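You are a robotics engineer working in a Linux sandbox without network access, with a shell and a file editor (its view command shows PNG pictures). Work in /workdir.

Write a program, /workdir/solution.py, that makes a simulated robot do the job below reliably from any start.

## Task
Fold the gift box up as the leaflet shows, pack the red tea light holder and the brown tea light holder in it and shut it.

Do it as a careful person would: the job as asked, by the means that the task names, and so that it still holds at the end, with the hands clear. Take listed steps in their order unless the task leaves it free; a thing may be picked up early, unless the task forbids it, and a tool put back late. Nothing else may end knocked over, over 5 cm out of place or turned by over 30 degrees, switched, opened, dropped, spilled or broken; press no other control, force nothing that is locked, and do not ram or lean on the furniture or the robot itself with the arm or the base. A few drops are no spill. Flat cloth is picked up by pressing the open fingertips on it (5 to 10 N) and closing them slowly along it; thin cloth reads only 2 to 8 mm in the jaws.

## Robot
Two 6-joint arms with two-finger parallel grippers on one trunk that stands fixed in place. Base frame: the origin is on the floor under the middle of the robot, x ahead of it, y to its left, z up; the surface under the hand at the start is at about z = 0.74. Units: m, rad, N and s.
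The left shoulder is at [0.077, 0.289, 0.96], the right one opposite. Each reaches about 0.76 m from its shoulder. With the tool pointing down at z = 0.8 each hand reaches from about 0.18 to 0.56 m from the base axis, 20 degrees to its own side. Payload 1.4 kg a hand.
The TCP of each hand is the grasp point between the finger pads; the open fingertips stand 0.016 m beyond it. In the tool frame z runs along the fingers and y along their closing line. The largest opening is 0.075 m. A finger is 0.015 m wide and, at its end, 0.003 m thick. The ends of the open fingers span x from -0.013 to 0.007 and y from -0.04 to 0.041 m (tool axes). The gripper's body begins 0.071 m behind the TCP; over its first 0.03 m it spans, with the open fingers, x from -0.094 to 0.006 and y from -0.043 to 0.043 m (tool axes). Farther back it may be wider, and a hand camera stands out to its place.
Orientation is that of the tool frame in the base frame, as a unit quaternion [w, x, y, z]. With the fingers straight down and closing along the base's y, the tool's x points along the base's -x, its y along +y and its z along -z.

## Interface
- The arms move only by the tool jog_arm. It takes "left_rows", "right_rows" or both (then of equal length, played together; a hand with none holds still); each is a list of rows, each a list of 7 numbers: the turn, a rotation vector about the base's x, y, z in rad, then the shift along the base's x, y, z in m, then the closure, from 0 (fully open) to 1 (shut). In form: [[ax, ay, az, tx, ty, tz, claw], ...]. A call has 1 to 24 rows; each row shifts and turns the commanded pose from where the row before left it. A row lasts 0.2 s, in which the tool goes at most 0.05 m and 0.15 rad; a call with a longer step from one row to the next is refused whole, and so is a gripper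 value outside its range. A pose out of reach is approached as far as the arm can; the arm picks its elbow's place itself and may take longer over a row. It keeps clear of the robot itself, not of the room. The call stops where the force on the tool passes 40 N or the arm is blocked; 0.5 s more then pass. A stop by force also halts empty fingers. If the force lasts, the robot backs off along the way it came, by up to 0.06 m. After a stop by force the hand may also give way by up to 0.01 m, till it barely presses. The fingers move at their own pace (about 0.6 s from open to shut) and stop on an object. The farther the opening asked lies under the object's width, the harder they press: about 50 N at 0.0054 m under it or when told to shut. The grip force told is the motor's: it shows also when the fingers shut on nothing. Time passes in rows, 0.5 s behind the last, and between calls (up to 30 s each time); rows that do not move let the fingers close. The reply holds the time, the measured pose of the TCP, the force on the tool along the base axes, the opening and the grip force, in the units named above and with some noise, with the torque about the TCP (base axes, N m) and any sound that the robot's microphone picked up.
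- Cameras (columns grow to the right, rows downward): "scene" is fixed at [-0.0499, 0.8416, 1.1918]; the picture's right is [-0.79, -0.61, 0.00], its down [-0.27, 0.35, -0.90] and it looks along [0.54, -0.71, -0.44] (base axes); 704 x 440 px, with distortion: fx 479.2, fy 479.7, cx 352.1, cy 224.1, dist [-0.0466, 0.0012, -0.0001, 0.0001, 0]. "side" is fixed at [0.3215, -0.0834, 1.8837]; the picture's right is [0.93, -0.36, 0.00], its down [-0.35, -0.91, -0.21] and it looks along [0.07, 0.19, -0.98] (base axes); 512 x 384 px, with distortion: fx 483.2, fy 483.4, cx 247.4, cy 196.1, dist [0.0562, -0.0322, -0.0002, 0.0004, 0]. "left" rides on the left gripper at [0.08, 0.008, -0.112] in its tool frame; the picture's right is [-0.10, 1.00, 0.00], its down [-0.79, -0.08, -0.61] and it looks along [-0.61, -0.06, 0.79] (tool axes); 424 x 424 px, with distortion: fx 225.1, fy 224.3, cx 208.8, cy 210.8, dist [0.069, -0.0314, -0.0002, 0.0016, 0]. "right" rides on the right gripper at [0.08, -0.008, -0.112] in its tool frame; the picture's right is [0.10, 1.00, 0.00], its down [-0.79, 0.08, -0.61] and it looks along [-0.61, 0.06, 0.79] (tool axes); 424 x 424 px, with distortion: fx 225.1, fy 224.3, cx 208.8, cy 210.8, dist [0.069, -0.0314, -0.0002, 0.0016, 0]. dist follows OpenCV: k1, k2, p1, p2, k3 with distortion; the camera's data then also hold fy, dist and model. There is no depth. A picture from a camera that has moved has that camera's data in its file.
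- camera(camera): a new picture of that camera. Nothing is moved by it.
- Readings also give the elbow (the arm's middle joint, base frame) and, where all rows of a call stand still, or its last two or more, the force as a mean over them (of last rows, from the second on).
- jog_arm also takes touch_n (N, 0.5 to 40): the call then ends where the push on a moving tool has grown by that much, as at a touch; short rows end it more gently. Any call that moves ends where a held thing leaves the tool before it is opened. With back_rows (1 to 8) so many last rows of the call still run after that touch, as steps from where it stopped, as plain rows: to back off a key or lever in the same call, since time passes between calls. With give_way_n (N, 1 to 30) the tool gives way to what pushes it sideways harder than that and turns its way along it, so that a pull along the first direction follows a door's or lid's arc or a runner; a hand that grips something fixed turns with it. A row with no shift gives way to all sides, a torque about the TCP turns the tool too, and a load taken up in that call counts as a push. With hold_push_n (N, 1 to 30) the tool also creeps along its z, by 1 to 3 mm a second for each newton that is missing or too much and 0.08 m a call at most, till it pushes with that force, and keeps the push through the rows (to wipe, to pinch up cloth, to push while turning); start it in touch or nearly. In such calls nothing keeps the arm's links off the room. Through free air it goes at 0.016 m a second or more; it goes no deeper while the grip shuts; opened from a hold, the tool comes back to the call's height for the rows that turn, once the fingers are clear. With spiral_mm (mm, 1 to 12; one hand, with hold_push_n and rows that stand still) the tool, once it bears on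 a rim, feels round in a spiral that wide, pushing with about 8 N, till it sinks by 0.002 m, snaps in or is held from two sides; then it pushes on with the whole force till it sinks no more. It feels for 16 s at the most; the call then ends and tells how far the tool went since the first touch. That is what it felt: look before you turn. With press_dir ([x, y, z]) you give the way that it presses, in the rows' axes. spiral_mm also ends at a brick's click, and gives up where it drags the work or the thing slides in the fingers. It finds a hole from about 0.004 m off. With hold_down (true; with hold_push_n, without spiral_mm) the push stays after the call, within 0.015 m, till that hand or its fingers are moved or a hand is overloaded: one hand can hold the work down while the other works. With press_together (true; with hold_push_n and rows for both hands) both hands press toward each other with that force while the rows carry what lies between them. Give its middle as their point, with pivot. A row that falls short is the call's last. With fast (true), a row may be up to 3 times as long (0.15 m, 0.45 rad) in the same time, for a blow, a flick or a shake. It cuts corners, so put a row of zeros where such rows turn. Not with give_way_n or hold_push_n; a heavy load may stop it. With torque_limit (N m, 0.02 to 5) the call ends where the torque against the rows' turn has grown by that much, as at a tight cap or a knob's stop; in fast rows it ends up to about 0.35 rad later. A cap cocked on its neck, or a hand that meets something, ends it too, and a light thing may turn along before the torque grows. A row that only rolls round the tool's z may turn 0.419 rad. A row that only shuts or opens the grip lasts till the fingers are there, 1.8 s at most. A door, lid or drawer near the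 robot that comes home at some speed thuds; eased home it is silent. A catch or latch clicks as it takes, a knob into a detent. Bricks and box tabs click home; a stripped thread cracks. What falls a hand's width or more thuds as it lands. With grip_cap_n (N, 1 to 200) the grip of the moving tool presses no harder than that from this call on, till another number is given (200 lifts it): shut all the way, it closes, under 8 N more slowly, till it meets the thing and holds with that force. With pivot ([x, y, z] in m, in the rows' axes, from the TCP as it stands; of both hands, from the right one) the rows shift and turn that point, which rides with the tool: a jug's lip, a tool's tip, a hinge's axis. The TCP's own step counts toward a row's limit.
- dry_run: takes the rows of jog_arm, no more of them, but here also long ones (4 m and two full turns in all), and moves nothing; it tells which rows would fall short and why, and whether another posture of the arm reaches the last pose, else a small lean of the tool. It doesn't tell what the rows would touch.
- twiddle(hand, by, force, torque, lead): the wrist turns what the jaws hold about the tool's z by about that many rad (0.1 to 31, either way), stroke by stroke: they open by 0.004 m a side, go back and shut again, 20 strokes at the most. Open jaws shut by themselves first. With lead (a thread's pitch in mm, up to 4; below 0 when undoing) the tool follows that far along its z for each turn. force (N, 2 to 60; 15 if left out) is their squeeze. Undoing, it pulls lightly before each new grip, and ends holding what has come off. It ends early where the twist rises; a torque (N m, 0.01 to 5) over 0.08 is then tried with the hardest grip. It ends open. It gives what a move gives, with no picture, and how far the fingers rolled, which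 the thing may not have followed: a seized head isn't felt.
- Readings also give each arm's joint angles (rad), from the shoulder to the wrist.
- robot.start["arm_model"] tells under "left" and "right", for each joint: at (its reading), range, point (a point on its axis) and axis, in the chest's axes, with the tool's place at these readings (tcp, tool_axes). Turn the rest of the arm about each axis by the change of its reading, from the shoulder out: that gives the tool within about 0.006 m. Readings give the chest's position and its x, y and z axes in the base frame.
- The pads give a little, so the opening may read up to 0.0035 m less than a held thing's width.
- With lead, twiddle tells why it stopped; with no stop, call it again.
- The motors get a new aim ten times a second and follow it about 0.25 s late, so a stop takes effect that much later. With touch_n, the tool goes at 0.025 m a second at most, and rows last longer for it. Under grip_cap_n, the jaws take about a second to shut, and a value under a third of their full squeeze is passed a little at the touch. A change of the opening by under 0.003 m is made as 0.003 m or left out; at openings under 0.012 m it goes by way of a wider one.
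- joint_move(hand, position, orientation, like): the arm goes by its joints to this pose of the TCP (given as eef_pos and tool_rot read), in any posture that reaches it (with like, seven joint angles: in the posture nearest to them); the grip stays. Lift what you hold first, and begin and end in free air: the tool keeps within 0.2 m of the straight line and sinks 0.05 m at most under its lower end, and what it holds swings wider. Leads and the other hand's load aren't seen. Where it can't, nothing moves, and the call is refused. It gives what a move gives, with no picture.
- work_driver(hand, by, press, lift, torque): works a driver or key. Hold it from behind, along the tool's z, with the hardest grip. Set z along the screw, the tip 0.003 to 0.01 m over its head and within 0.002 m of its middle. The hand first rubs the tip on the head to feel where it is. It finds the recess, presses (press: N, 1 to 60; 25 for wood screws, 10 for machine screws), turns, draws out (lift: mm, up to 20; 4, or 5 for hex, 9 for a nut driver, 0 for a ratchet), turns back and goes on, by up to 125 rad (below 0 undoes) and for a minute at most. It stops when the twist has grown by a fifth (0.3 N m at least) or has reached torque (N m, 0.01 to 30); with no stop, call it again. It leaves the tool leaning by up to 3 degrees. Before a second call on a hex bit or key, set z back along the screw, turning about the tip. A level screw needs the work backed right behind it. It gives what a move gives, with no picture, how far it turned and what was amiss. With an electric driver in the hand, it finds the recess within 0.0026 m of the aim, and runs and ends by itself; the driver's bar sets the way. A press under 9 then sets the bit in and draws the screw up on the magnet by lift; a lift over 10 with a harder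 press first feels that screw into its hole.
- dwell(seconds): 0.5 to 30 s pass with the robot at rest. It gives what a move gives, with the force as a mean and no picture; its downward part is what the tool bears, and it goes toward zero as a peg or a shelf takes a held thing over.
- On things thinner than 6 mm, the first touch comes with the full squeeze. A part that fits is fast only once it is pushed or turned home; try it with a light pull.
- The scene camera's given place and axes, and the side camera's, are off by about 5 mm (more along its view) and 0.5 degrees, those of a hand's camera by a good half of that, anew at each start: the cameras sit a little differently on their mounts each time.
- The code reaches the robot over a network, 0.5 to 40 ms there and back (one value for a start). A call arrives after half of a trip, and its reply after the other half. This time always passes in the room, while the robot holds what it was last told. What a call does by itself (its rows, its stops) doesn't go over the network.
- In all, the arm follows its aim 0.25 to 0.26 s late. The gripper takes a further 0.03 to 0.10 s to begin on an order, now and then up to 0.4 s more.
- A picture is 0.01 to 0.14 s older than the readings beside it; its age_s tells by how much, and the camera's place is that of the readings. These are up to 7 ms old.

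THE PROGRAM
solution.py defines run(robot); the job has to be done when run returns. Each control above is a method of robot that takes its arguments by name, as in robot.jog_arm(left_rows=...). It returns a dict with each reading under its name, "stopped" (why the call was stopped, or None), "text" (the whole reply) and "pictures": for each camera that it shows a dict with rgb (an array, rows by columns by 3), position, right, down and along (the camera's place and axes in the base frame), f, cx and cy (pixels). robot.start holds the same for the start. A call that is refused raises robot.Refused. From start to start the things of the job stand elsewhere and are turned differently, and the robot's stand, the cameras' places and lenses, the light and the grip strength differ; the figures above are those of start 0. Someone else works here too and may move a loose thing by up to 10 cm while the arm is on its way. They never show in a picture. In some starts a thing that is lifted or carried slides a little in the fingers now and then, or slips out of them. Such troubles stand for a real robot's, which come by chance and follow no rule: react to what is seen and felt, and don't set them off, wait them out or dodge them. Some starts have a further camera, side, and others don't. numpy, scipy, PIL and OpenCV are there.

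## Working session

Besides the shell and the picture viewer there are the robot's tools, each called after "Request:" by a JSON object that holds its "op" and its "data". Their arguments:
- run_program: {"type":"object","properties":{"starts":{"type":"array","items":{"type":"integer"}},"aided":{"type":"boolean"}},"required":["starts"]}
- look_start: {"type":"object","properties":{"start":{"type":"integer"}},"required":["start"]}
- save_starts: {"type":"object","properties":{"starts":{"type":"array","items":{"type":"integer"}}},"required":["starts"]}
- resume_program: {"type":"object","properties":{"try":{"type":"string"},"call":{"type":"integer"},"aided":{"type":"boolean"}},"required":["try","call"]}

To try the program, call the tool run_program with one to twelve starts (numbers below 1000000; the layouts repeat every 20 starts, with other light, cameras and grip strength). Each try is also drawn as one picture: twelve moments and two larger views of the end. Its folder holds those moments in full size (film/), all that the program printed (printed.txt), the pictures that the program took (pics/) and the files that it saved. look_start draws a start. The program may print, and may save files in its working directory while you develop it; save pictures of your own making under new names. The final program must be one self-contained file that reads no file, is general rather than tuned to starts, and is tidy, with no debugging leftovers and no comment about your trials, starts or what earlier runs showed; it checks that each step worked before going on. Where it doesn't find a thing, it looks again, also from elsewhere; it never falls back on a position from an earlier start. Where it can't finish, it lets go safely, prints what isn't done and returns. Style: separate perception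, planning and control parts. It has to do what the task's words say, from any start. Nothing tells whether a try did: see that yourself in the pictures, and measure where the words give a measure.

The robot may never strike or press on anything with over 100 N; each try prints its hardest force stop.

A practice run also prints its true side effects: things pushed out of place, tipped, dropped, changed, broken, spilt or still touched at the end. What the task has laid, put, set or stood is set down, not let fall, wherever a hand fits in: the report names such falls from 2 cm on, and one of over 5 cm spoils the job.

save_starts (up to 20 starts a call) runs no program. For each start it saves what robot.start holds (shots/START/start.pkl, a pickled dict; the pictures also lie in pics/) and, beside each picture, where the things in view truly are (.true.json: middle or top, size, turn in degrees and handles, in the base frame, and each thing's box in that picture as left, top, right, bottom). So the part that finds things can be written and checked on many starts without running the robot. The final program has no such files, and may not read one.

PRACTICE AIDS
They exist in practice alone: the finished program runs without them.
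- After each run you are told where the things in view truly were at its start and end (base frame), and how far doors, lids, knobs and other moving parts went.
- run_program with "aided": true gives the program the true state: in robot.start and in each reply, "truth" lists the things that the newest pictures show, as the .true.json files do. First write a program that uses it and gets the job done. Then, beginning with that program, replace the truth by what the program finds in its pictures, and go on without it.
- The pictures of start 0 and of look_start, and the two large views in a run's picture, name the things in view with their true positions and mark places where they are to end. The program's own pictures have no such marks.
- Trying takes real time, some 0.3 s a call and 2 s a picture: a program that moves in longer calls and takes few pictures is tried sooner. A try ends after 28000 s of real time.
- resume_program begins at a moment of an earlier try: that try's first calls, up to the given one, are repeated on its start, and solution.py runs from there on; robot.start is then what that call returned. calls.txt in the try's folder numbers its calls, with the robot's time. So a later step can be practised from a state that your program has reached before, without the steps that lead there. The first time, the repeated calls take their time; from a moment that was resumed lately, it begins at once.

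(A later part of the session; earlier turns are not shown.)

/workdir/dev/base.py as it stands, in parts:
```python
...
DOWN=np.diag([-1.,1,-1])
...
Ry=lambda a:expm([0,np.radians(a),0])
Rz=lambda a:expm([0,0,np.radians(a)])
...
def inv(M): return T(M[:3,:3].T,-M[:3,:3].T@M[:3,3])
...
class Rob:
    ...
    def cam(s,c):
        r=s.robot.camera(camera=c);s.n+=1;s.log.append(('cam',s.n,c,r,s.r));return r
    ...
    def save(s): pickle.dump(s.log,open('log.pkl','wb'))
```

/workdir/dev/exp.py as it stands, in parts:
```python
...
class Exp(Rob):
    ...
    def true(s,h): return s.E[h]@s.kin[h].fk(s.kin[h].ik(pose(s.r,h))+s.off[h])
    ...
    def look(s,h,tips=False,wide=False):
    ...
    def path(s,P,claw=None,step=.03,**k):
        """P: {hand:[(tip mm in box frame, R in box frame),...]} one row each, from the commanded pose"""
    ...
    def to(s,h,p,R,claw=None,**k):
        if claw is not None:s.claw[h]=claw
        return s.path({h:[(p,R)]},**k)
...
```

```bash
cd /workdir; ls; ls dev runs; wc -l dev/*
```

```text
dev
pics
runs
shots
solution.py
start0
tools
view
dev:
__pycache__
armerr.py
ba.py
base.py
coll.pkl
coll.py
collfit.py
exp.py
fit0.py
ortho.py
tips.py
views.pkl

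runs:
002_start0
003_start0
004_start19
005_start19
006_start19
007_start19
008_start19
009_start15
010_start15
011_start15
012_start15
       0 dev/__pycache__
      33 dev/armerr.py
      69 dev/ba.py
     105 dev/base.py
     275 dev/coll.pkl
      13 dev/coll.py
      29 dev/collfit.py
      71 dev/exp.py
      47 dev/fit0.py
       9 dev/ortho.py
      25 dev/tips.py
   22375 dev/views.pkl
   23051 totalwc: dev/__pycache__: Is a directory
```

```bash
cd /workdir; cat dev/base.py dev/exp.py; cat solution.py
```

```text
import numpy as np, cv2, pickle, json, glob, os
from scipy.spatial.transform import Rotation as Ro
np.set_printoptions(precision=4,suppress=True,linewidth=160)
DOWN=np.diag([-1.,1,-1])
def quatR(q): return Ro.from_quat([q[1],q[2],q[3],q[0]]).as_matrix()
def Rquat(R):
    q=Ro.from_matrix(R).as_quat(); return [q[3],q[0],q[1],q[2]]
def expm(v): return cv2.Rodrigues(np.asarray(v,float))[0]
def logm(R): return Ro.from_matrix(R).as_rotvec()
Rx=lambda a:expm([np.radians(a),0,0])
Ry=lambda a:expm([0,np.radians(a),0])
Rz=lambda a:expm([0,0,np.radians(a)])
def T(R=np.eye(3),p=(0,0,0)):
    M=np.eye(4);M[:3,:3]=R;M[:3,3]=p;return M
def inv(M): return T(M[:3,:3].T,-M[:3,:3].T@M[:3,3])
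def ap(M,P): return np.asarray(P)@M[:3,:3].T+M[:3,3]
class Kin:
    def __init__(s,start,h):
        m=start['arm_model'][h]; keep=[0,1,3,4,5,6]
        P=np.array(m['point'])[keep];A=np.array(m['axis'])[keep];at=np.array(m['at'])[keep]
        A/=np.linalg.norm(A,axis=1)[:,None]
        t=np.array(m['tcp']);R=Ro.from_matrix(np.array(m['tool_axes']).T).as_matrix()
        for j in range(6):
            r=expm(-A[j]*at[j])
            P[j+1:]=P[j]+(P[j+1:]-P[j])@r.T;A[j+1:]=A[j+1:]@r.T
            t=P[j]+r@(t-P[j]);R=r@R
        c=np.array(start['chest position'])
        s.P=P+c;s.A=A;s.T0=T(R,t+c);s.lim=np.array(m['range'])[keep]
    def frames(s,q):
        M=np.eye(4);out=[]
        for j in range(6):
            r=expm(s.A[j]*q[j]);M=M@T(r,s.P[j]-r@s.P[j]);out.append(M)
        return out
    def fk(s,q): return s.frames(q)[-1]@s.T0
    def jac(s,q):
        F=s.frames(q);p=(F[-1]@s.T0)[:3,3];J=np.zeros((6,6))
        for j in range(6):
            a=F[j][:3,:3]@s.A[j];J[:3,j]=np.cross(a,p-ap(F[j],s.P[j]));J[3:,j]=a
        return J
    def ik(s,M):
        P,A=s.P,s.A
        W0=np.array([P[5][0],P[4][1],P[4][2]])
        W=ap(M@inv(s.T0),W0)
        d=W-P[0];az=np.arctan2(d[1],d[0]);q0=az*A[0][2]
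        r=expm([0,0,-az]);Rr=r@M[:3,:3]@s.T0[:3,:3].T
        a6=Rr@A[5]
        q4=np.arccos(np.clip(a6[1]*A[5][1],-1,1))
        v=expm(A[4]*q4)@A[5]
        phi=np.arctan2(a6[0],a6[2])-np.arctan2(v[0],v[2])
        Rp=expm([0,phi,0])
        rest=(Rp@expm(A[4]*q4)).T@Rr
        q5=logm(rest)@A[5]
        w=r@d+P[0]-Rp@(W0-P[3])-P[1]
        u1=P[2]-P[1];u2=P[3]-P[2];l1=np.hypot(u1[0],u1[2]);l2=np.hypot(u2[0],u2[2]);L=np.hypot(w[0],w[2])
        c=(L*L-l1*l1-l2*l2)/(2*l1*l2)
        if abs(c)>1: return None
        e=np.arccos(c)
        q2=e-np.arctan2(u2[0],u2[2])
        q1=np.arctan2(w[0],w[2])-np.arctan2(l2*np.sin(e),l1+l2*np.cos(e))
        q3=(phi-q1-q2+np.pi)%(2*np.pi)-np.pi
        return np.array([q0,q1,q2,q3,q4,q5])
    def margin(s,M):
        q=s.ik(M)
        if q is None: return -1
        return min((q-s.lim[:,0]).min(),(s.lim[:,1]-q).min())
def q6(r,h): return np.array(r[h+'_joint angles'])[[0,1,3,4,5,6]]
def pose(r,h): return T(quatR(r[h+'_tool_rot']),r[h+'_eef_pos'])
def camT(p):
    return T(Ro.from_matrix(np.array([p['right'],p['down'],p['along']]).T).as_matrix(),p['position'])
def camK(p): return np.array([[p['f'],0,p['cx']],[0,p['fy'],p['cy']],[0,0,1.]]),np.array(p['dist'],float)
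def proj(p,Pc):
    x=Pc[...,0]/Pc[...,2];y=Pc[...,1]/Pc[...,2];k1,k2,p1,p2,k3=p['dist'];r=x*x+y*y;g=1+r*(k1+r*(k2+r*k3))
    return np.stack([p['f']*(x*g+2*p1*x*y+p2*(r+2*x*x))+p['cx'],p['fy']*(y*g+p1*(r+2*y*y)+2*p2*x*y)+p['cy']],-1)
def rays(p,uv):
    K,d=camK(p);n=cv2.undistortPointsIter(np.asarray(uv,float).reshape(-1,1,2),K,d,None,None,(3,30,1e-9)).reshape(-1,2)
    return np.c_[n,np.ones(len(n))]
def truth_box(tr):
    D={t['name']:t for t in tr}
    if 'gift box' not in D: return None
    b=D['gift box'];return T(Rz(b['yaw']),b['centre'])
class Rob:
    def __init__(s,robot):
        s.robot=robot;s.r=robot.start;s.log=[];s.n=0
        s.claw={h:max(0,1-s.r[h+'_gripper_width']/0.075) for h in('left','right')}
        s.claw={h:(0. if c<0.02 else 1. if c>0.95 else c) for h,c in s.claw.items()}
        s.kin={h:Kin(pickle.load(open('/workdir/shots/0/start.pkl','rb')),h) for h in('left','right')}
        s.cmd={h:pose(s.r,h) for h in('left','right')}
    def jog(s,**k):
        r=s.robot.jog_arm(**k);s.r=r;s.n+=1;s.log.append(('jog',s.n,k,r));return r
    def rows(s,M0,M1,claw,step=0.03,turn=0.12):
        rv=logm(M1[:3,:3]@M0[:3,:3].T);d=M1[:3,3]-M0[:3,3]
        n=int(max(1,np.ceil(np.linalg.norm(rv)/turn),np.ceil(np.linalg.norm(d)/step)))
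        return [[float(x) for x in list(rv/n)+list(d/n)+[claw]]]*n
    def go(s,h,M,claw=None,step=0.03,**k):
        if claw is not None:s.claw[h]=claw
        rows=s.rows(pose(s.r,h),M,s.claw[h],step)
        for i in range(0,len(rows),24): r=s.jog(**{h+'_rows':rows[i:i+24]},**k)
        return r
    def rel(s,h,d,n=1,rv=(0,0,0),**k):
        return s.jog(**{h+'_rows':[[float(x)/n for x in list(rv)+list(d)]+[s.claw[h]]]*n},**k)
    def cam(s,c):
        r=s.robot.camera(camera=c);s.n+=1;s.log.append(('cam',s.n,c,r,s.r));return r
    def show(s,h,tag=''):
        r=s.r;print(tag,'n',s.n,'t',r['clock'],h[0],r[h+'_eef_pos'],'F',r[h+'_wrist_force'],'w',r[h+'_gripper_width'],r['stopped'] or '',[ (k,v) for k,v in r.items() if 'reach' in k or 'sound' in k or 'heard' in k] or '')
    def save(s): pickle.dump(s.log,open('log.pkl','wb'))
from base import *
import ba, fit0
from tips import find_tips
from scipy.optimize import least_squares
XB=ba.X0.copy()
for k,v in {'a':(0,-183.3),'b':(31,-183.4),'c':(33,-186.3),'d':(65,-186.3),'e':(67,-183.4),'f':(81.1,-183.2),'g':(84.2,-130),'h':(90.5,-139.1),'i':(122.6,-139),'j':(132.7,-119),'k':(132.7,-78.3),'k2':(134.6,-78.3),'l2':(134.7,78.3),'l':(132.8,78.3),'m':(132.9,113.3),'n':(122.8,133.4),'o':(89,133.3),'p':(91.9,137.7),'q':(103.4,147.3),'r':(113.5,161.9),'s':(122.4,179.4),'t':(122.4,260.1),'u':(82.5,276),'v':(77.7,282.9),'w':(65.9,322.2),'x':(0,322.2),'s1':(88.6,-80),'s2':(89,-128),'s3':(88.3,81),'s4':(88.4,129),'s5':(31,-75.8),'s6':(66,-75.7)}.items():
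    XB[ba.keys.index(k)]=(v[0]*.998,(v[1]+.6)*.996)
SHORT={'left side':'L','right side':'R','left front ear':'LF','right front ear':'RF','left back ear':'LB','right back ear':'RB','front wall':'F','wall top':'T','inner wall':'I','back wall':'B','lid':'D','left lid wing':'LW','right lid wing':'RW','lid flap':'P'}
def angles(tr): return {SHORT[t['name'][9:]]:t['now'] for t in tr if t['name'][9:] in SHORT}
TIP=np.array([0,0,.016])
class Exp(Rob):
    def __init__(s,robot):
        super().__init__(robot);s.B=truth_box(robot.start['truth']);s.off={h:np.zeros(6) for h in s.kin};s.E={h:np.eye(4) for h in s.kin};s.mount={h:np.zeros(3) for h in s.kin};s.obs={h:[] for h in s.kin}
        s.out=open('out.txt','w');s.A={};s.pt={h:TIP for h in s.kin}
    def p(s,*a): print(*a,file=s.out,flush=True)
    def true(s,h): return s.E[h]@s.kin[h].fk(s.kin[h].ik(pose(s.r,h))+s.off[h])
    def toread(s,h,M):
        q=s.kin[h].ik(inv(s.E[h])@M)
        return s.kin[h].fk(q-s.off[h])
    def look(s,h,tips=False,wide=False):
        p=s.cam(h)['pictures'][h];Tc=inv(pose(s.r,h))@camT(p)
        if tips:
            uv=find_tips(p,Tc);P=np.array([[.0054,-.0385,.016],[.0054,.0385,.016]])
            o=least_squares(lambda x:(proj(p,ap(inv(T(p=x)@Tc),P))-uv).ravel(),np.zeros(3));s.mount[h]=o.x;s.p('mount',h,o.x*1000,abs(o.fun).max())
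        Tc=T(p=s.mount[h])@Tc;CB0=CB=inv(s.true(h)@Tc)@s.B
        if wide: CB=fit0.fit(p,CB)[0]
        for rg in(6,4,3,2.5):
            idx,tg,n,low=ba.match(p,CB,XB,rg);P=ba.pts(XB)[0][idx]
            def res(x):
                M=T(expm(x[:3]),x[3:])@CB;D=M@inv(CB0)
                return np.r_[((proj(p,ap(M,P))-tg)*n).sum(1),logm(D[:3,:3])*(5 if wide else 40),D[:3,3]*50]
            o=least_squares(res,np.zeros(6),loss='cauchy',f_scale=rg/6);CB=T(expm(o.x[:3]),o.x[3:])@CB
        Mt=s.B@inv(CB)@inv(Tc);old=s.true(h);q=s.kin[h].ik(pose(s.r,h));s.obs[h].append((q,Mt))
        def r2(x):
            out=[]
            for q,M in s.obs[h]:
                F=s.kin[h].fk(q+x);out+=list((F[:3,3]-M[:3,3])/.002)+list(logm(F[:3,:3]@M[:3,:3].T)/.006)
            return np.r_[out,x/.04]
        s.off[h]=least_squares(r2,s.off[h]).x;s.E[h]=Mt@inv(s.kin[h].fk(q+s.off[h]))
        s.p('look',h,len(idx),np.median(abs(o.fun)).round(2),'jump',((Mt[:3,3]-old[:3,3])*1000).round(1))
    def tip(s,h): return ap(inv(s.B)@s.true(h),s.pt[h])*1000
    def M(s,h,p,R): 
        R=s.B[:3,:3]@R;return T(R,ap(s.B,np.array(p)/1000)-R@s.pt[h])
    def path(s,P,claw=None,step=.03,**k):
        """P: {hand:[(tip mm in box frame, R in box frame),...]} one row each, from the commanded pose"""
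        rows={}
        for h,L in P.items():
            rr=[]
            for w in L:
                if len(w)>2:s.claw[h]=w[2]
                M=s.toread(h,s.M(h,*w[:2]));rr+=s.rows(s.cmd[h],M,s.claw[h],step,.13);s.cmd[h]=M
            rows[h]=rr
        n=max(map(len,rows.values()))
        for h in rows: rows[h]+=[[0.]*6+[s.claw[h]]]*(n-len(rows[h]))
        for i in range(0,n,24):
            r=s.jog(**{h+'_rows':v[i:i+24] for h,v in rows.items()},**k)
            if r['stopped'] or any('reach' in k for k in r):
                s.p('STOP',r['stopped'],[v for k,v in r.items() if 'reach' in k])
                for h in rows:s.cmd[h]=pose(r,h)
                if not k: s.save();raise SystemExit('stop')
                break
        return r
    def to(s,h,p,R,claw=None,**k):
        if claw is not None:s.claw[h]=claw
        return s.path({h:[(p,R)]},**k)
    def st(s,h,tag='',cam=None):
        tr=s.cam(cam)['truth'] if cam else s.r['truth']
        A=angles(tr);s.A.update(A);b=[t for t in tr if t['name']=='gift box']
        std={'stopped','text','clock','truth','pictures','chest position','chest axes'}
        ex={k:v for k,v in s.r.items() if k not in std and not k.startswith(('left_','right_')) and 'joints allow' not in k}
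        s.p(tag,'n',s.n,h[0],s.tip(h).round(1),'F',(s.B[:3,:3].T@s.r[h+'_wrist_force']).round(1),'w',round(s.r[h+'_gripper_width']*1000),' '.join(f'{k}{v:.0f}' for k,v in A.items() if abs(v)>.6),(b[0]['centre'],b[0]['yaw'],b[0]['tilt']) if b else '',ex or '')
import sys; sys.path.insert(0,'/workdir/dev')
from exp import *
def run(robot):
    b=Exp(robot);L,R='left','right'
    b.to(L,(-40,230,170),DOWN);b.look(L,wide=True);b.to(L,(-40,230,100),DOWN);b.look(L,tips=True)
    b.to(R,(-50,-60,150),DOWN);b.look(R,wide=True);b.to(R,(-50,-60,100),DOWN);b.look(R,tips=True)
    Rr=Rx(35)@Rz(70)@DOWN
    b.to(R,(60,40,40),Rr,claw=1);b.look(R)
    b.to(R,(60,40,10),Rr,step=.01);b.to(R,(60,40,-5),Rr,step=.004);b.st(R,'hold')
    b.to(R,(35,40,-5),Rr,step=.004);b.st(R,'drag','side')
    b.to(R,(35,40,20),Rr,step=.004);b.st(R,'up','side');b.B=truth_box(b.cam('side')['truth'])
    b.to(R,(60,-40,40),Rr,claw=1);b.look(R)
    b.to(R,(60,-40,10),Rr,step=.01);b.to(R,(60,-40,-16),Rr,step=.004);b.st(R,'hold')
    Rl=Ry(-12)@Rz(-90)@DOWN;b.pt[L]=np.array([0,-.0375,.016]);y=0
    b.to(L,(-135,80,80),Rl);b.look(L,wide=True)
    b.to(L,(-143,y,20),Rl);b.look(L);b.st(L)
    b.to(L,(-143,y,-12),Rl,step=.005);b.st(L,'down')
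    for x in(-135,-129,-124,-119): b.to(L,(x,y,-12),Rl,step=.004);b.st(L,'in')
    for z in(-8,-4,0,4,8,12): b.to(L,(-119,y,z),Rl,step=.004);b.st(L,'up')
    for a in(30,45,60,75,90,105,120):
        r=35;b.to(L,(-86.5-r*np.cos(np.radians(a)),y,-3+35*np.sin(np.radians(a))),Rl,step=.004);b.st(L,f'a{a}','left' if a in(10,30,60,90,120) else None)
    b.to(L,(-130,y,40),Rl);b.st(L,'back','left')
    b.to(L,(-130,y,100),Rl);b.st(L,'up','side');b.cam('scene')
    robot.dwell(seconds=10);b.n+=1;b.st(L,'10s','side')
    b.save()
```

View /workdir/start0/pics/000_scene.png

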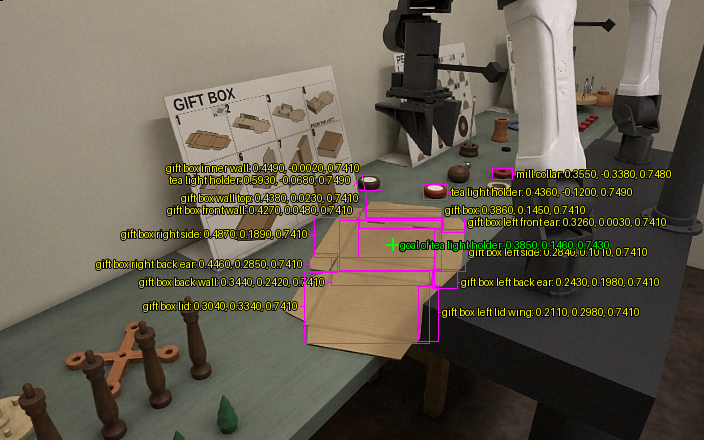

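View /workdir/view/mosaic.png

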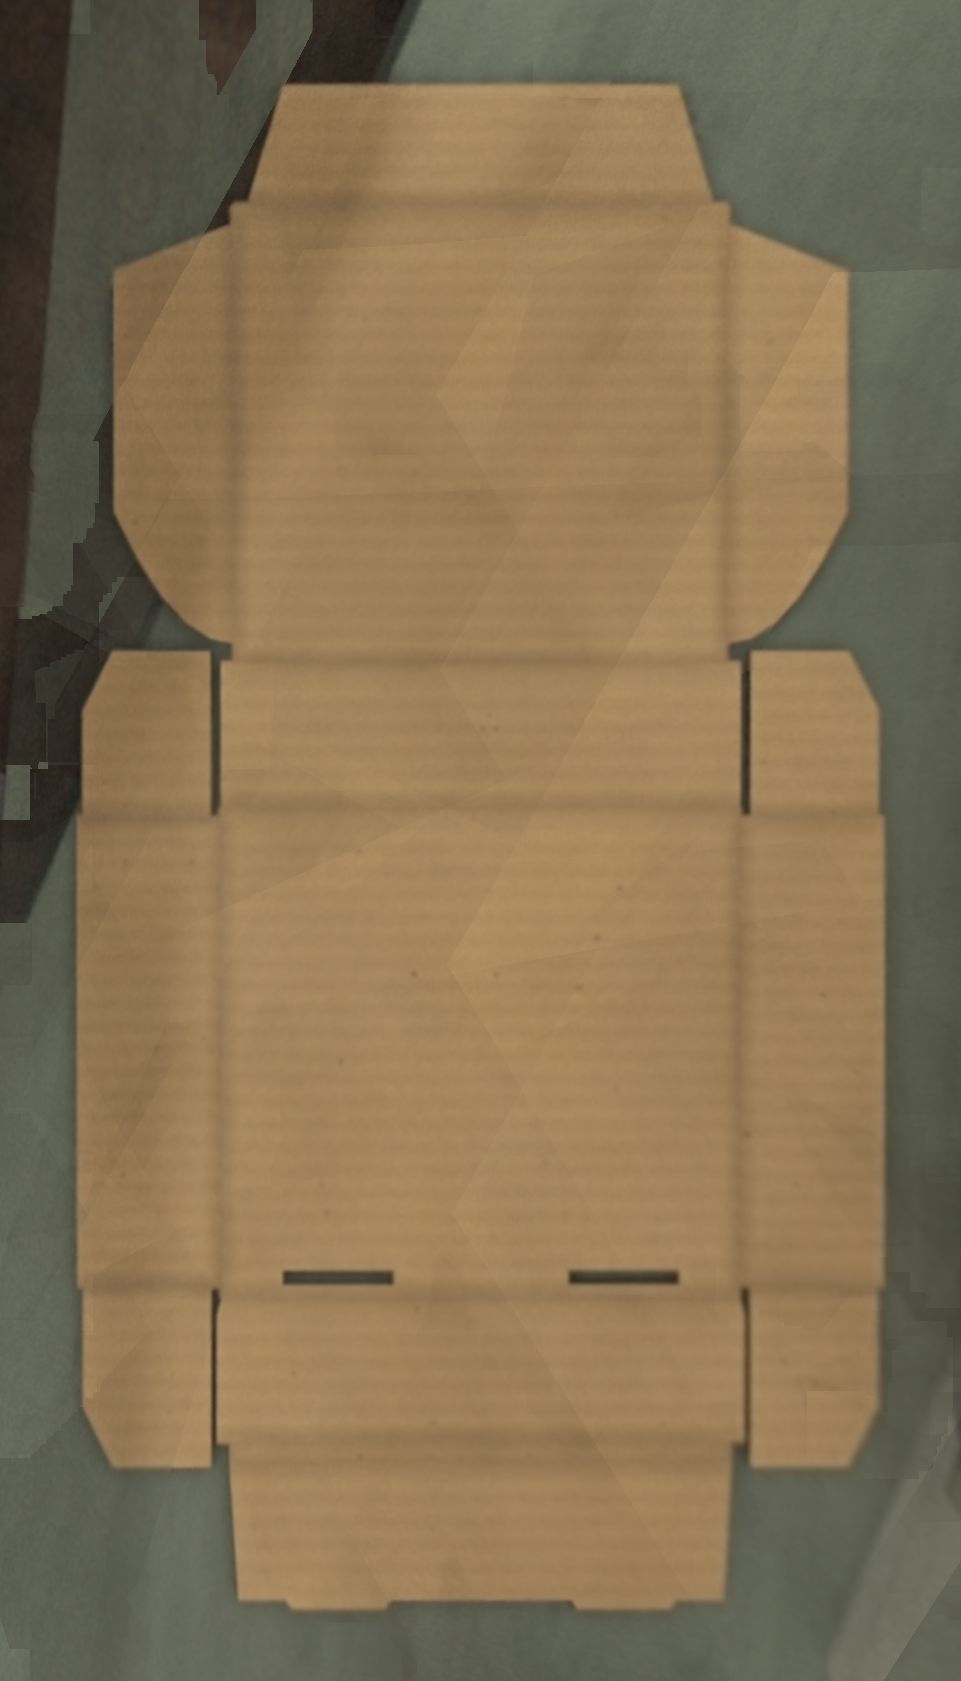

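```bash
cd /workdir; ls view; cat runs/012_start15/out.txt; cat runs/011_start15/out.txt | tail -30
```

```text
a.png
mosaic.png
scenes.png
sides.png
look left 593 0.2 jump [ 2.  -4.8 -1.2]
mount left [-2.492   0.7312  2.8597] 0.246740972344071
look left 518 0.19 jump [-1.6  0.3  0.6]
look right 632 0.19 jump [-5.  6. -1.]
mount right [2.1828 3.0957 0.5503] 0.0460774999529292
look right 569 0.25 jump [ 1.7 -1.8 -0.2]
look right 301 0.2 jump [ 2.7 -3.8 -4.3]
hold n 12 r [62.2 40.5  5.6] F [1.7 0.2 4.8] w 0  ([0.368, 0.016, 0.741], 3.0, 0) 
drag n 14 r [53.2 44.7  5.9] F [3.5 1.  1.6] w 0  ([0.363, 0.019, 0.741], 3.0, 0) 
up n 16 r [34.3 37.2 13.9] F [ 1.1  0.4 -1.8] w 0  ([0.359, 0.019, 0.741], 3.0, 0) 
look right 304 0.21 jump [-0.7  0.4 -0. ]
hold n 21 r [ 60.9 -36.6   4.2] F [-2.4 -3.1  8.5] w 0  ([0.36, 0.019, 0.741], 3.0, 0) 
look left 470 0.23 jump [-7.6 -7.1 -2.6]
look left 179 0.2 jump [-0.7  3.7 -3.6]
 n 25 l [-144.4    7.7   18.7] F [-2.1  5.1  1.8] w 75  ([0.36, 0.02, 0.741], 3.0, 0) 
down n 26 l [-141.9    0.5   -9.8] F [0.3 0.5 0.8] w 75  ([0.36, 0.02, 0.741], 3.0, 0) 
in n 27 l [-136.6    1.7  -10.1] F [-2.4  2.   1.9] w 75  ([0.36, 0.02, 0.741], 3.0, 0) 
in n 28 l [-130.7    0.7   -9.8] F [-0.7 -0.4  0.5] w 75  ([0.36, 0.02, 0.741], 3.0, 0) 
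in n 29 l [-128.7    1.9  -10.2] F [-2.9  0.8  0.2] w 75  ([0.361, 0.021, 0.741], 3.0, 0) 
in n 30 l [-128.5    2.    -9.4] F [-6.1  4.6  3.5] w 75 L1 ([0.362, 0.021, 0.741], 3.0, 0) 
up n 31 l [-128.6    1.9   -8.9] F [-3.1 -0.  -0.3] w 75 L1 ([0.362, 0.021, 0.741], 3.0, 0) 
up n 32 l [-128.6    2.9   -8.3] F [-2.6  0.1 -1.8] w 75 L1 ([0.362, 0.021, 0.741], 3.0, 0) 
up n 33 l [-128.6    3.9   -4.6] F [-2.6 -0.7 -1.9] w 75 L2 ([0.362, 0.022, 0.741], 3.0, 0) 
up n 34 l [-128.5    4.5   -0.7] F [-1.8 -0.5 -1.4] w 75 L2 ([0.363, 0.022, 0.741], 3.0, 0) 
up n 35 l [-128.2    5.7    3.2] F [-0.8 -1.3 -1.4] w 75 L2 ([0.364, 0.023, 0.741], 2.0, 0) 
up n 36 l [-124.7    3.     9.4] F [-0.4 -0.3 -1.3] w 75 L1 ([0.365, 0.024, 0.741], 2.0, 0) 
a30 n 38 l [-122.3    2.1   12. ] F [-0.3  1.1 -1.4] w 75 L1 ([0.365, 0.024, 0.741], 2.0, 0) 
a45 n 39 l [-116.     1.2   19.4] F [ 0.2 -1.7 -2.4] w 75 L1 ([0.365, 0.024, 0.741], 2.0, 0) 
a60 n 41 l [-109.5    1.    24.3] F [ 0.4 -0.  -2.1] w 75 L1 ([0.365, 0.024, 0.741], 2.0, 0) 
a75 n 42 l [-99.5   1.5  28.6] F [-0.3  1.  -1.4] w 75 L1 ([0.365, 0.024, 0.741], 2.0, 0) 
a90 n 44 l [-89.2   0.7  33.4] F [-3.3  4.8 -0.6] w 75 L1 ([0.365, 0.024, 0.741], 2.0, 0) 
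a105 n 45 l [-80.8  -0.2  32.1] F [-0.9  2.1  0.4] w 75 L1 ([0.365, 0.024, 0.741], 2.0, 0) 
a120 n 47 l [-71.1   0.9  29.7] F [-0.8  0.4  1.4] w 75 L1 ([0.365, 0.024, 0.741], 2.0, 0) 
back n 49 l [-129.8    0.3   39.5] F [ 3.5 -6.2 -2. ] w 75 L1 ([0.365, 0.024, 0.741], 2.0, 0) 
up n 51 l [-131.8    3.6   97.3] F [ 0.6  0.4 -1.5] w 75 L1 ([0.365, 0.024, 0.741], 2.0, 0) 
10s n 54 l [-131.8    3.6   97.3] F [ 0.6  0.4 -1.5] w 75 L1 ([0.365, 0.024, 0.741], 2.0, 0) 
look left 588 0.2 jump [ 1.8 -4.9 -1.1]
mount left [-2.4877  0.823   2.8322] 0.19434194165813778
look left 520 0.19 jump [-1.5 -0.4  0.2]
look right 635 0.17 jump [-5.1  6.7 -1.5]
mount right [2.5305 3.5187 0.6844] 0.03973677979243462
look right 569 0.23 jump [ 2.1 -2.6  0.2]
look right 296 0.18 jump [ 1.6 -4.2 -2.4]
hold n 12 r [ 51.6 -20.2   4. ] F [-4.6 -3.  10.2] w 0  ([0.368, 0.016, 0.741], 3.0, 0) 
look left 385 0.24 jump [-6.1 -4.6 -3.8]
look left 190 0.12 jump [ 0.1  3.4 -3.9]
 n 16 l [-144.6   -8.7   15.7] F [-2.5  7.5  2. ] w 75  ([0.368, 0.016, 0.741], 3.0, 0) 
down n 17 l [-142.6  -13.3   -1.3] F [-0.2  1.2  0.4] w 75  ([0.368, 0.016, 0.741], 3.0, 0) 
in n 18 l [-136.7  -15.6   -1.4] F [-1.6  1.8  0.8] w 75  ([0.368, 0.016, 0.741], 3.0, 0) 
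in n 19 l [-136.2  -16.    -1.5] F [-2.8  1.8 -0.2] w 75  ([0.368, 0.016, 0.741], 3.0, 0) 
in n 20 l [-136.   -16.2   -1.4] F [-4.   1.8  0.9] w 75  ([0.368, 0.016, 0.741], 3.0, 0) 
a3 n 21 l [-135.9  -16.    -1. ] F [-4.5  0.4  0.2] w 75  ([0.368, 0.016, 0.741], 3.0, 0) 
a6 n 22 l [-135.9  -15.9   -1. ] F [-3.6  0.1 -0.7] w 75  ([0.368, 0.016, 0.741], 3.0, 0) 
a10 n 24 l [-135.9  -15.7   -0.8] F [-3.2  0.2 -1.4] w 75  ([0.368, 0.016, 0.741], 3.0, 0) 
a15 n 25 l [-135.8  -13.7    1.3] F [-5.4  3.1 -2.9] w 75  ([0.368, 0.016, 0.741], 3.0, 0) 
a20 n 26 l [-125.   -15.4    9.4] F [-1.3 -0.9 -1.3] w 75  ([0.368, 0.016, 0.741], 3.0, 0) 
a30 n 28 l [-123.4  -14.1   14.8] F [-1.1 -0.7 -1.7] w 75  ([0.368, 0.016, 0.741], 3.0, 0) 
a45 n 29 l [-117.2  -14.7   24.4] F [ 2.7 -6.3 -2.8] w 75  ([0.368, 0.016, 0.741], 3.0, 0) 
a60 n 31 l [-108.9  -14.8   31.6] F [-1.7  1.  -0.6] w 75  ([0.368, 0.016, 0.741], 3.0, 0) 
a75 n 32 l [-99.3 -16.2  37.1] F [-2.1  5.4 -0.8] w 75  ([0.368, 0.016, 0.741], 3.0, 0) 
STOP None ['row 2 (row 2: the arm would meet the other arm; short by 0.003 m and 0.0 rad)']
```

View /workdir/view/a.png

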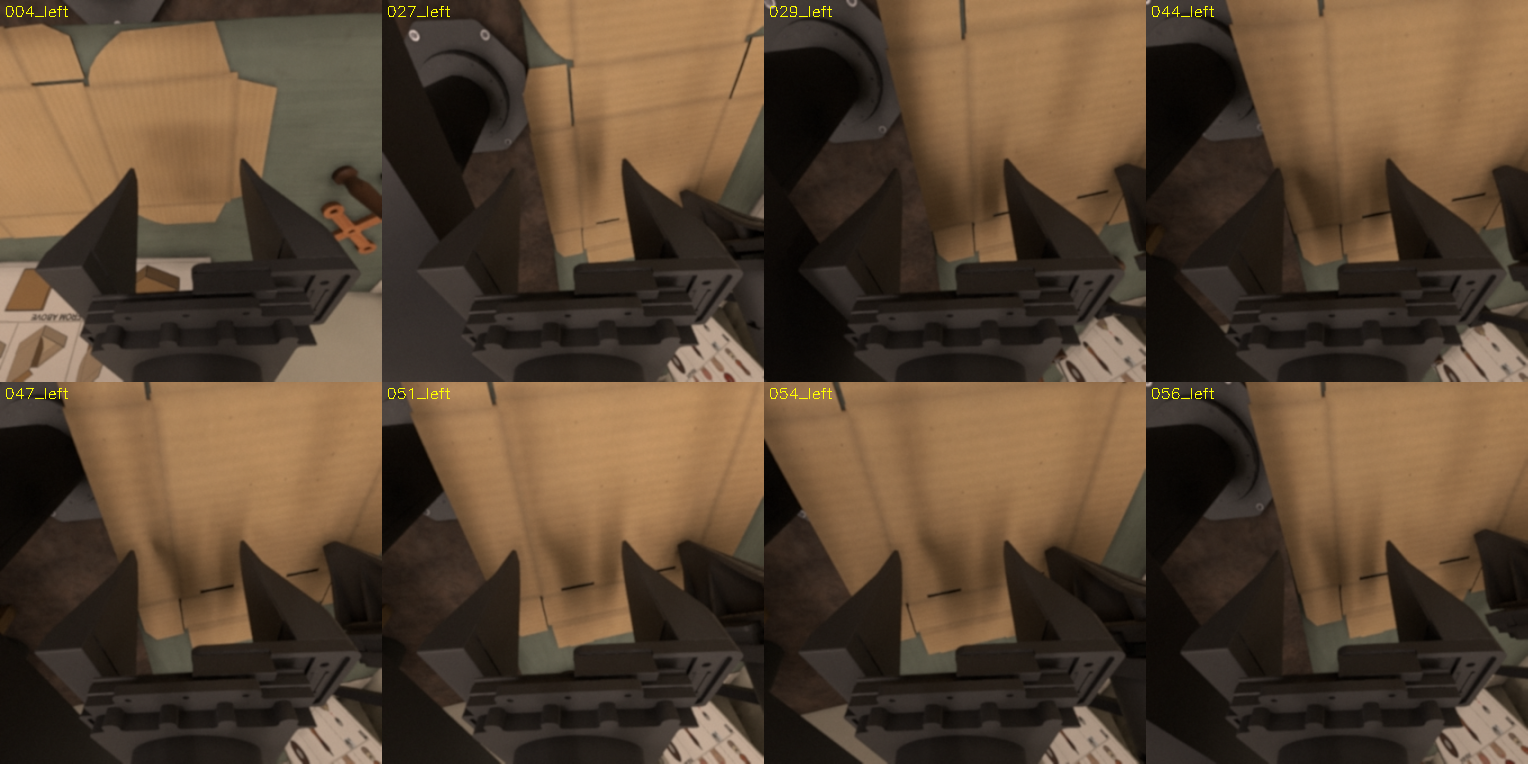

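```bash
cd /workdir; cat > solution.py <<'EOF'
import sys; sys.path.insert(0,'/workdir/dev')
from exp import *
def run(robot):
    b=Exp(robot);L,R='left','right'
    b.to(L,(-40,230,170),DOWN);b.look(L,wide=True);b.to(L,(-40,230,100),DOWN);b.look(L,tips=True)
    R0=Rz(-90)@DOWN;y=20
    def W(w): b.pt[L]=np.array([0,w/2000,.016])
    def roll():
        M=inv(b.B)@b.true(L);return round(np.degrees(np.arcsin(-M[2,1])),1)
    def st(tag,cam=None): b.st(L,f'{tag} roll {roll()} g {b.r["left_grasp_force"]}',cam)
    W(75);b.to(L,(-68,80,80),R0);b.look(L,wide=True)
    Rl=Ry(-2)@R0
    b.to(L,(-68,y,20),Rl);b.look(L);st('')
    b.to(L,(-68,y,0),Rl,step=.005);st('down')
    b.to(L,(-68,y,-20),Rl,step=.004);st('press')
    W(66);b.to(L,(-72,y,-20),Rl,claw=1,grip_cap_n=8,step=.001);st('squeeze','left')
    for a in(4,8,12,18,25,32,40):
        W(b.r['left_gripper_width']*1000);b.to(L,(-72,y,-20),Ry(a)@R0,step=.004);st(f'a{a}','left' if a in(12,25,40) else None)
    for a in(30,20,10,0):
        W(b.r['left_gripper_width']*1000);b.to(L,(-72,y,-20),Ry(a)@R0,step=.004);st(f'b{a}','left' if a in(20,0) else None)
    b.to(L,(-72,y,0),R0,step=.004);st('ease')
    b.to(L,(-72,y,0),R0,claw=0.3,step=.004);st('open')
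    W(0);b.to(L,(-86,y,80),R0,step=.01);st('up','side');b.cam('scene')
    robot.dwell(seconds=10);b.n+=1;st('10s','side')
    b.save()
EOF
```

```text
(no output)
```

Request:
{"op": "run_program", "data": {"starts": [15], "aided": true}}

```text
start 15: the program ran to its end; ended at 46 s after 35 calls; force stops 0; side effects: none; picture: runs/013_start15/film.png
truly, at the start (base frame, m): gift box middle [0.368, 0.016, 0.741], turned 3.0 degrees; tea light holder middle [0.296, -0.259, 0.749], turned -158.0 degrees; gift box inside top [0.368, 0.017, 0.743], turned 3.0 degrees; tea light holder middle [0.489, -0.215, 0.749], turned 74.0 degrees; gift box left side middle [0.257, 0.009, 0.741], turned to 0.0 degrees (shut 90.0, open 0.0); gift box inner wall middle [0.377, -0.144, 0.741], turned to 0.0 degrees (shut 90.0, open 0.0); maple band middle [0.325, -0.393, 0.746], turned -90.0 degrees; gift box left back ear middle [0.252, 0.114, 0.741], turned to 0.0 degrees (shut 90.0, open 0.0); mill head middle [0.435, -0.393, 0.759], turned -90.0 degrees; gift box wall top middle [0.376, -0.117, 0.741], turned to -0.0 degrees (shut 90.0, open 0.0); gift box left front ear middle [0.264, -0.098, 0.741], turned to -0.0 degrees (shut 90.0, open 0.0); gift box back wall middle [0.362, 0.121, 0.741], turned to -0.0 degrees (shut 90.0, open 0.0); gift box front wall middle [0.374, -0.09, 0.741], turned to -0.0 degrees (shut 90.0, open 0.0); gift box left lid wing middle [0.256, 0.219, 0.741], turned to 0.0 degrees (shut 90.0, open 0.0); mill collar middle [0.355, -0.488, 0.748], turned -90.0 degrees; gift box right front ear middle [0.484, -0.085, 0.741], turned to -0.0 degrees (shut 90.0, open 0.0)
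truly, at the end (base frame, m): gift box middle [0.367, 0.015, 0.741], turned 3.0 degrees; tea light holder middle [0.296, -0.259, 0.749], turned -158.0 degrees; gift box inside top [0.367, 0.016, 0.743], turned 3.0 degrees; tea light holder middle [0.489, -0.215, 0.749], turned 74.0 degrees; gift box left side middle [0.257, 0.009, 0.742], turned to 1.0 degrees (shut 90.0, open 0.0); gift box left back ear middle [0.251, 0.114, 0.742], turned to 0.1 degrees (shut 90.0, open 0.0); gift box back wall middle [0.362, 0.12, 0.742], turned to 0.0 degrees (shut 90.0, open 0.0); gift box left front ear middle [0.263, -0.099, 0.742], turned to -0.0 degrees (shut 90.0, open 0.0); gift box front wall middle [0.373, -0.091, 0.742], turned to 0.2 degrees (shut 90.0, open 0.0); gift box wall top middle [0.374, -0.118, 0.742], turned to 0.0 degrees (shut 90.0, open 0.0); gift box left lid wing middle [0.256, 0.218, 0.742], turned to 0.0 degrees (shut 90.0, open 0.0); gift box right side middle [0.478, 0.021, 0.742], turned to 0.1 degrees (shut 90.0, open 0.0); gift box inner wall middle [0.376, -0.145, 0.742], turned to 0.0 degrees (shut 90.0, open 0.0); gift box lid middle [0.356, 0.221, 0.742], turned to -0.0 degrees (shut 90.0, open 0.0); gift box right back ear middle [0.472, 0.126, 0.742], turned to 0.0 degrees (shut 90.0, open 0.0); maple band middle [0.325, -0.393, 0.746], turned -90.0 degrees
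truly, parts that move: gift box left side turns from 90 (shut) to 0 (open) degrees: 0 at the start, 0 to 1 on the way, 1 at the end; gift box inner wall turns from 90 (shut) to 0 (open) degrees: 0 at the start, 0 to 0 on the way, 0 at the end; gift box left back ear turns from 90 (shut) to 0 (open) degrees: 0 at the start, 0 to 0.1 on the way, 0.1 at the end; gift box wall top turns from 90 (shut) to 0 (open) degrees: -0 at the start, -0 to -0 on the way, 0 at the end; gift box left front ear turns from 90 (shut) to 0 (open) degrees: -0 at the start, -0 to -0 on the way, -0 at the end; gift box back wall turns from 90 (shut) to 0 (open) degrees: -0 at the start, -0 to 0.1 on the way, 0 at the end; gift box front wall turns from 90 (shut) to 0 (open) degrees: -0 at the start, -0 to 0.2 on the way, 0.2 at the end; gift box left lid wing turns from 90 (shut) to 0 (open) degrees: 0 at the start, 0 to 0 on the way, 0 at the end
```

```bash
cd /workdir; d=$(ls -d runs/* | tail -1); cat $d/out.txt; ls $d/pics | grep png
```

```text
look left 593 0.2 jump [ 2.  -4.8 -1.2]
mount left [-2.5708  0.5369  2.674 ] 0.3201178291124336
look left 520 0.19 jump [-1.3  0.2  0.6]
look left 416 0.22 jump [-5.3 -4.6 -3.9]
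look left 199 0.25 jump [-0.8  3.  -3.1]
 roll -1.4 g 0.1 n 8 l [-68.4  24.9  19. ] F [-3.7  6.2  0.9] w 75  ([0.368, 0.016, 0.741], 3.0, 0) 
down roll -1.5 g 0.1 n 9 l [-67.4  21.    3.9] F [-0.1  2.4  3. ] w 75  ([0.368, 0.016, 0.741], 3.0, 0) 
press roll -2.5 g 0.0 n 10 l [-66.6  22.1   3.2] F [-5.3  3.5 14.4] w 75  ([0.368, 0.016, 0.741], 3.0, 0) 
squeeze roll -3.3 g 6.5 n 12 l [-69.4  21.8   3.1] F [-3.8  2.4 13.9] w 67  ([0.366, 0.015, 0.741], 3.0, 0) 
a4 roll 1.9 g 0.0 n 13 l [-65.7  21.    3.6] F [-0.1  0.1 10.7] w 55 L1 ([0.364, 0.014, 0.741], 3.0, 0) 
a8 roll 5.3 g 0.0 n 14 l [-60.1  19.1   2.3] F [-2.8  5.1 11.4] w 21 L1 ([0.358, 0.012, 0.741], 3.0, 0) 
a12 roll 11.6 g 0.2 n 16 l [-70.8  17.7   2.2] F [-2.8  2.2  9.6] w 1 L1 ([0.354, 0.011, 0.741], 3.0, 0) 
a18 roll 19.6 g 0.1 n 17 l [-79.8  17.    5.2] F [-2.8  2.1  9.8] w 0 L1 ([0.354, 0.011, 0.741], 3.0, 0) 
a25 roll 26.7 g 0.1 n 19 l [-79.3  16.4   6.2] F [-6.5  3.1  9.4] w 0 L1 ([0.354, 0.011, 0.741], 3.0, 0) 
a32 roll 33.7 g 0.1 n 20 l [-79.2  15.7   7.5] F [-5.6  3.   8.4] w 0 L1 ([0.354, 0.011, 0.741], 3.0, 0) 
a40 roll 41.3 g 0.0 n 22 l [-77.2  14.    9. ] F [-1.1  0.4  8.7] w 0 L1 ([0.354, 0.011, 0.741], 3.0, 0) 
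b30 roll 33.1 g 0.1 n 23 l [-79.4  14.    7.2] F [ 6.3 -4.9  7.3] w 0 L1 ([0.354, 0.011, 0.741], 3.0, 0) 
b20 roll 23.1 g 0.0 n 25 l [-81.   15.5   6. ] F [ 5.9 -7.1  7.7] w 0 L1 ([0.354, 0.011, 0.741], 3.0, 0) 
b10 roll 12.5 g 0.1 n 26 l [-79.9  17.8   4.6] F [ 1.1 -1.4 11.3] w 0 L1 ([0.354, 0.011, 0.741], 3.0, 0) 
b0 roll 1.8 g 0.1 n 28 l [-80.   18.5   3.9] F [ 0.9 -4.4 12.6] w 0 L1 ([0.354, 0.011, 0.741], 3.0, 0) 
ease roll 1.8 g 0.1 n 29 l [-79.8  18.9   4.2] F [ 1.2 -3.2  3.4] w 1 L1 ([0.354, 0.011, 0.741], 3.0, 0) 
open roll 0.9 g 0.1 n 30 l [-77.7  19.4   4.7] F [-1.6 -2.   2.2] w 52 L1 ([0.367, 0.015, 0.741], 3.0, 0) 
up roll 1.0 g 0.0 n 32 l [-85.9  21.3  76.6] F [ 0.3  0.3 -1.4] w 52 L1 ([0.367, 0.015, 0.741], 3.0, 0) 
10s roll 1.0 g 0.0 n 35 l [-85.9  21.3  76.6] F [ 0.3  0.3 -1.4] w 52 L1 ([0.367, 0.015, 0.741], 3.0, 0) 
000_left.png
000_right.png
000_scene.png
000_side.png
002_left.png
004_left.png
007_left.png
009_left.png
014_left.png
019_left.png
022_left.png
025_left.png
029_left.png
032_left.png
037_side.png
038_scene.png
041_side.png
```

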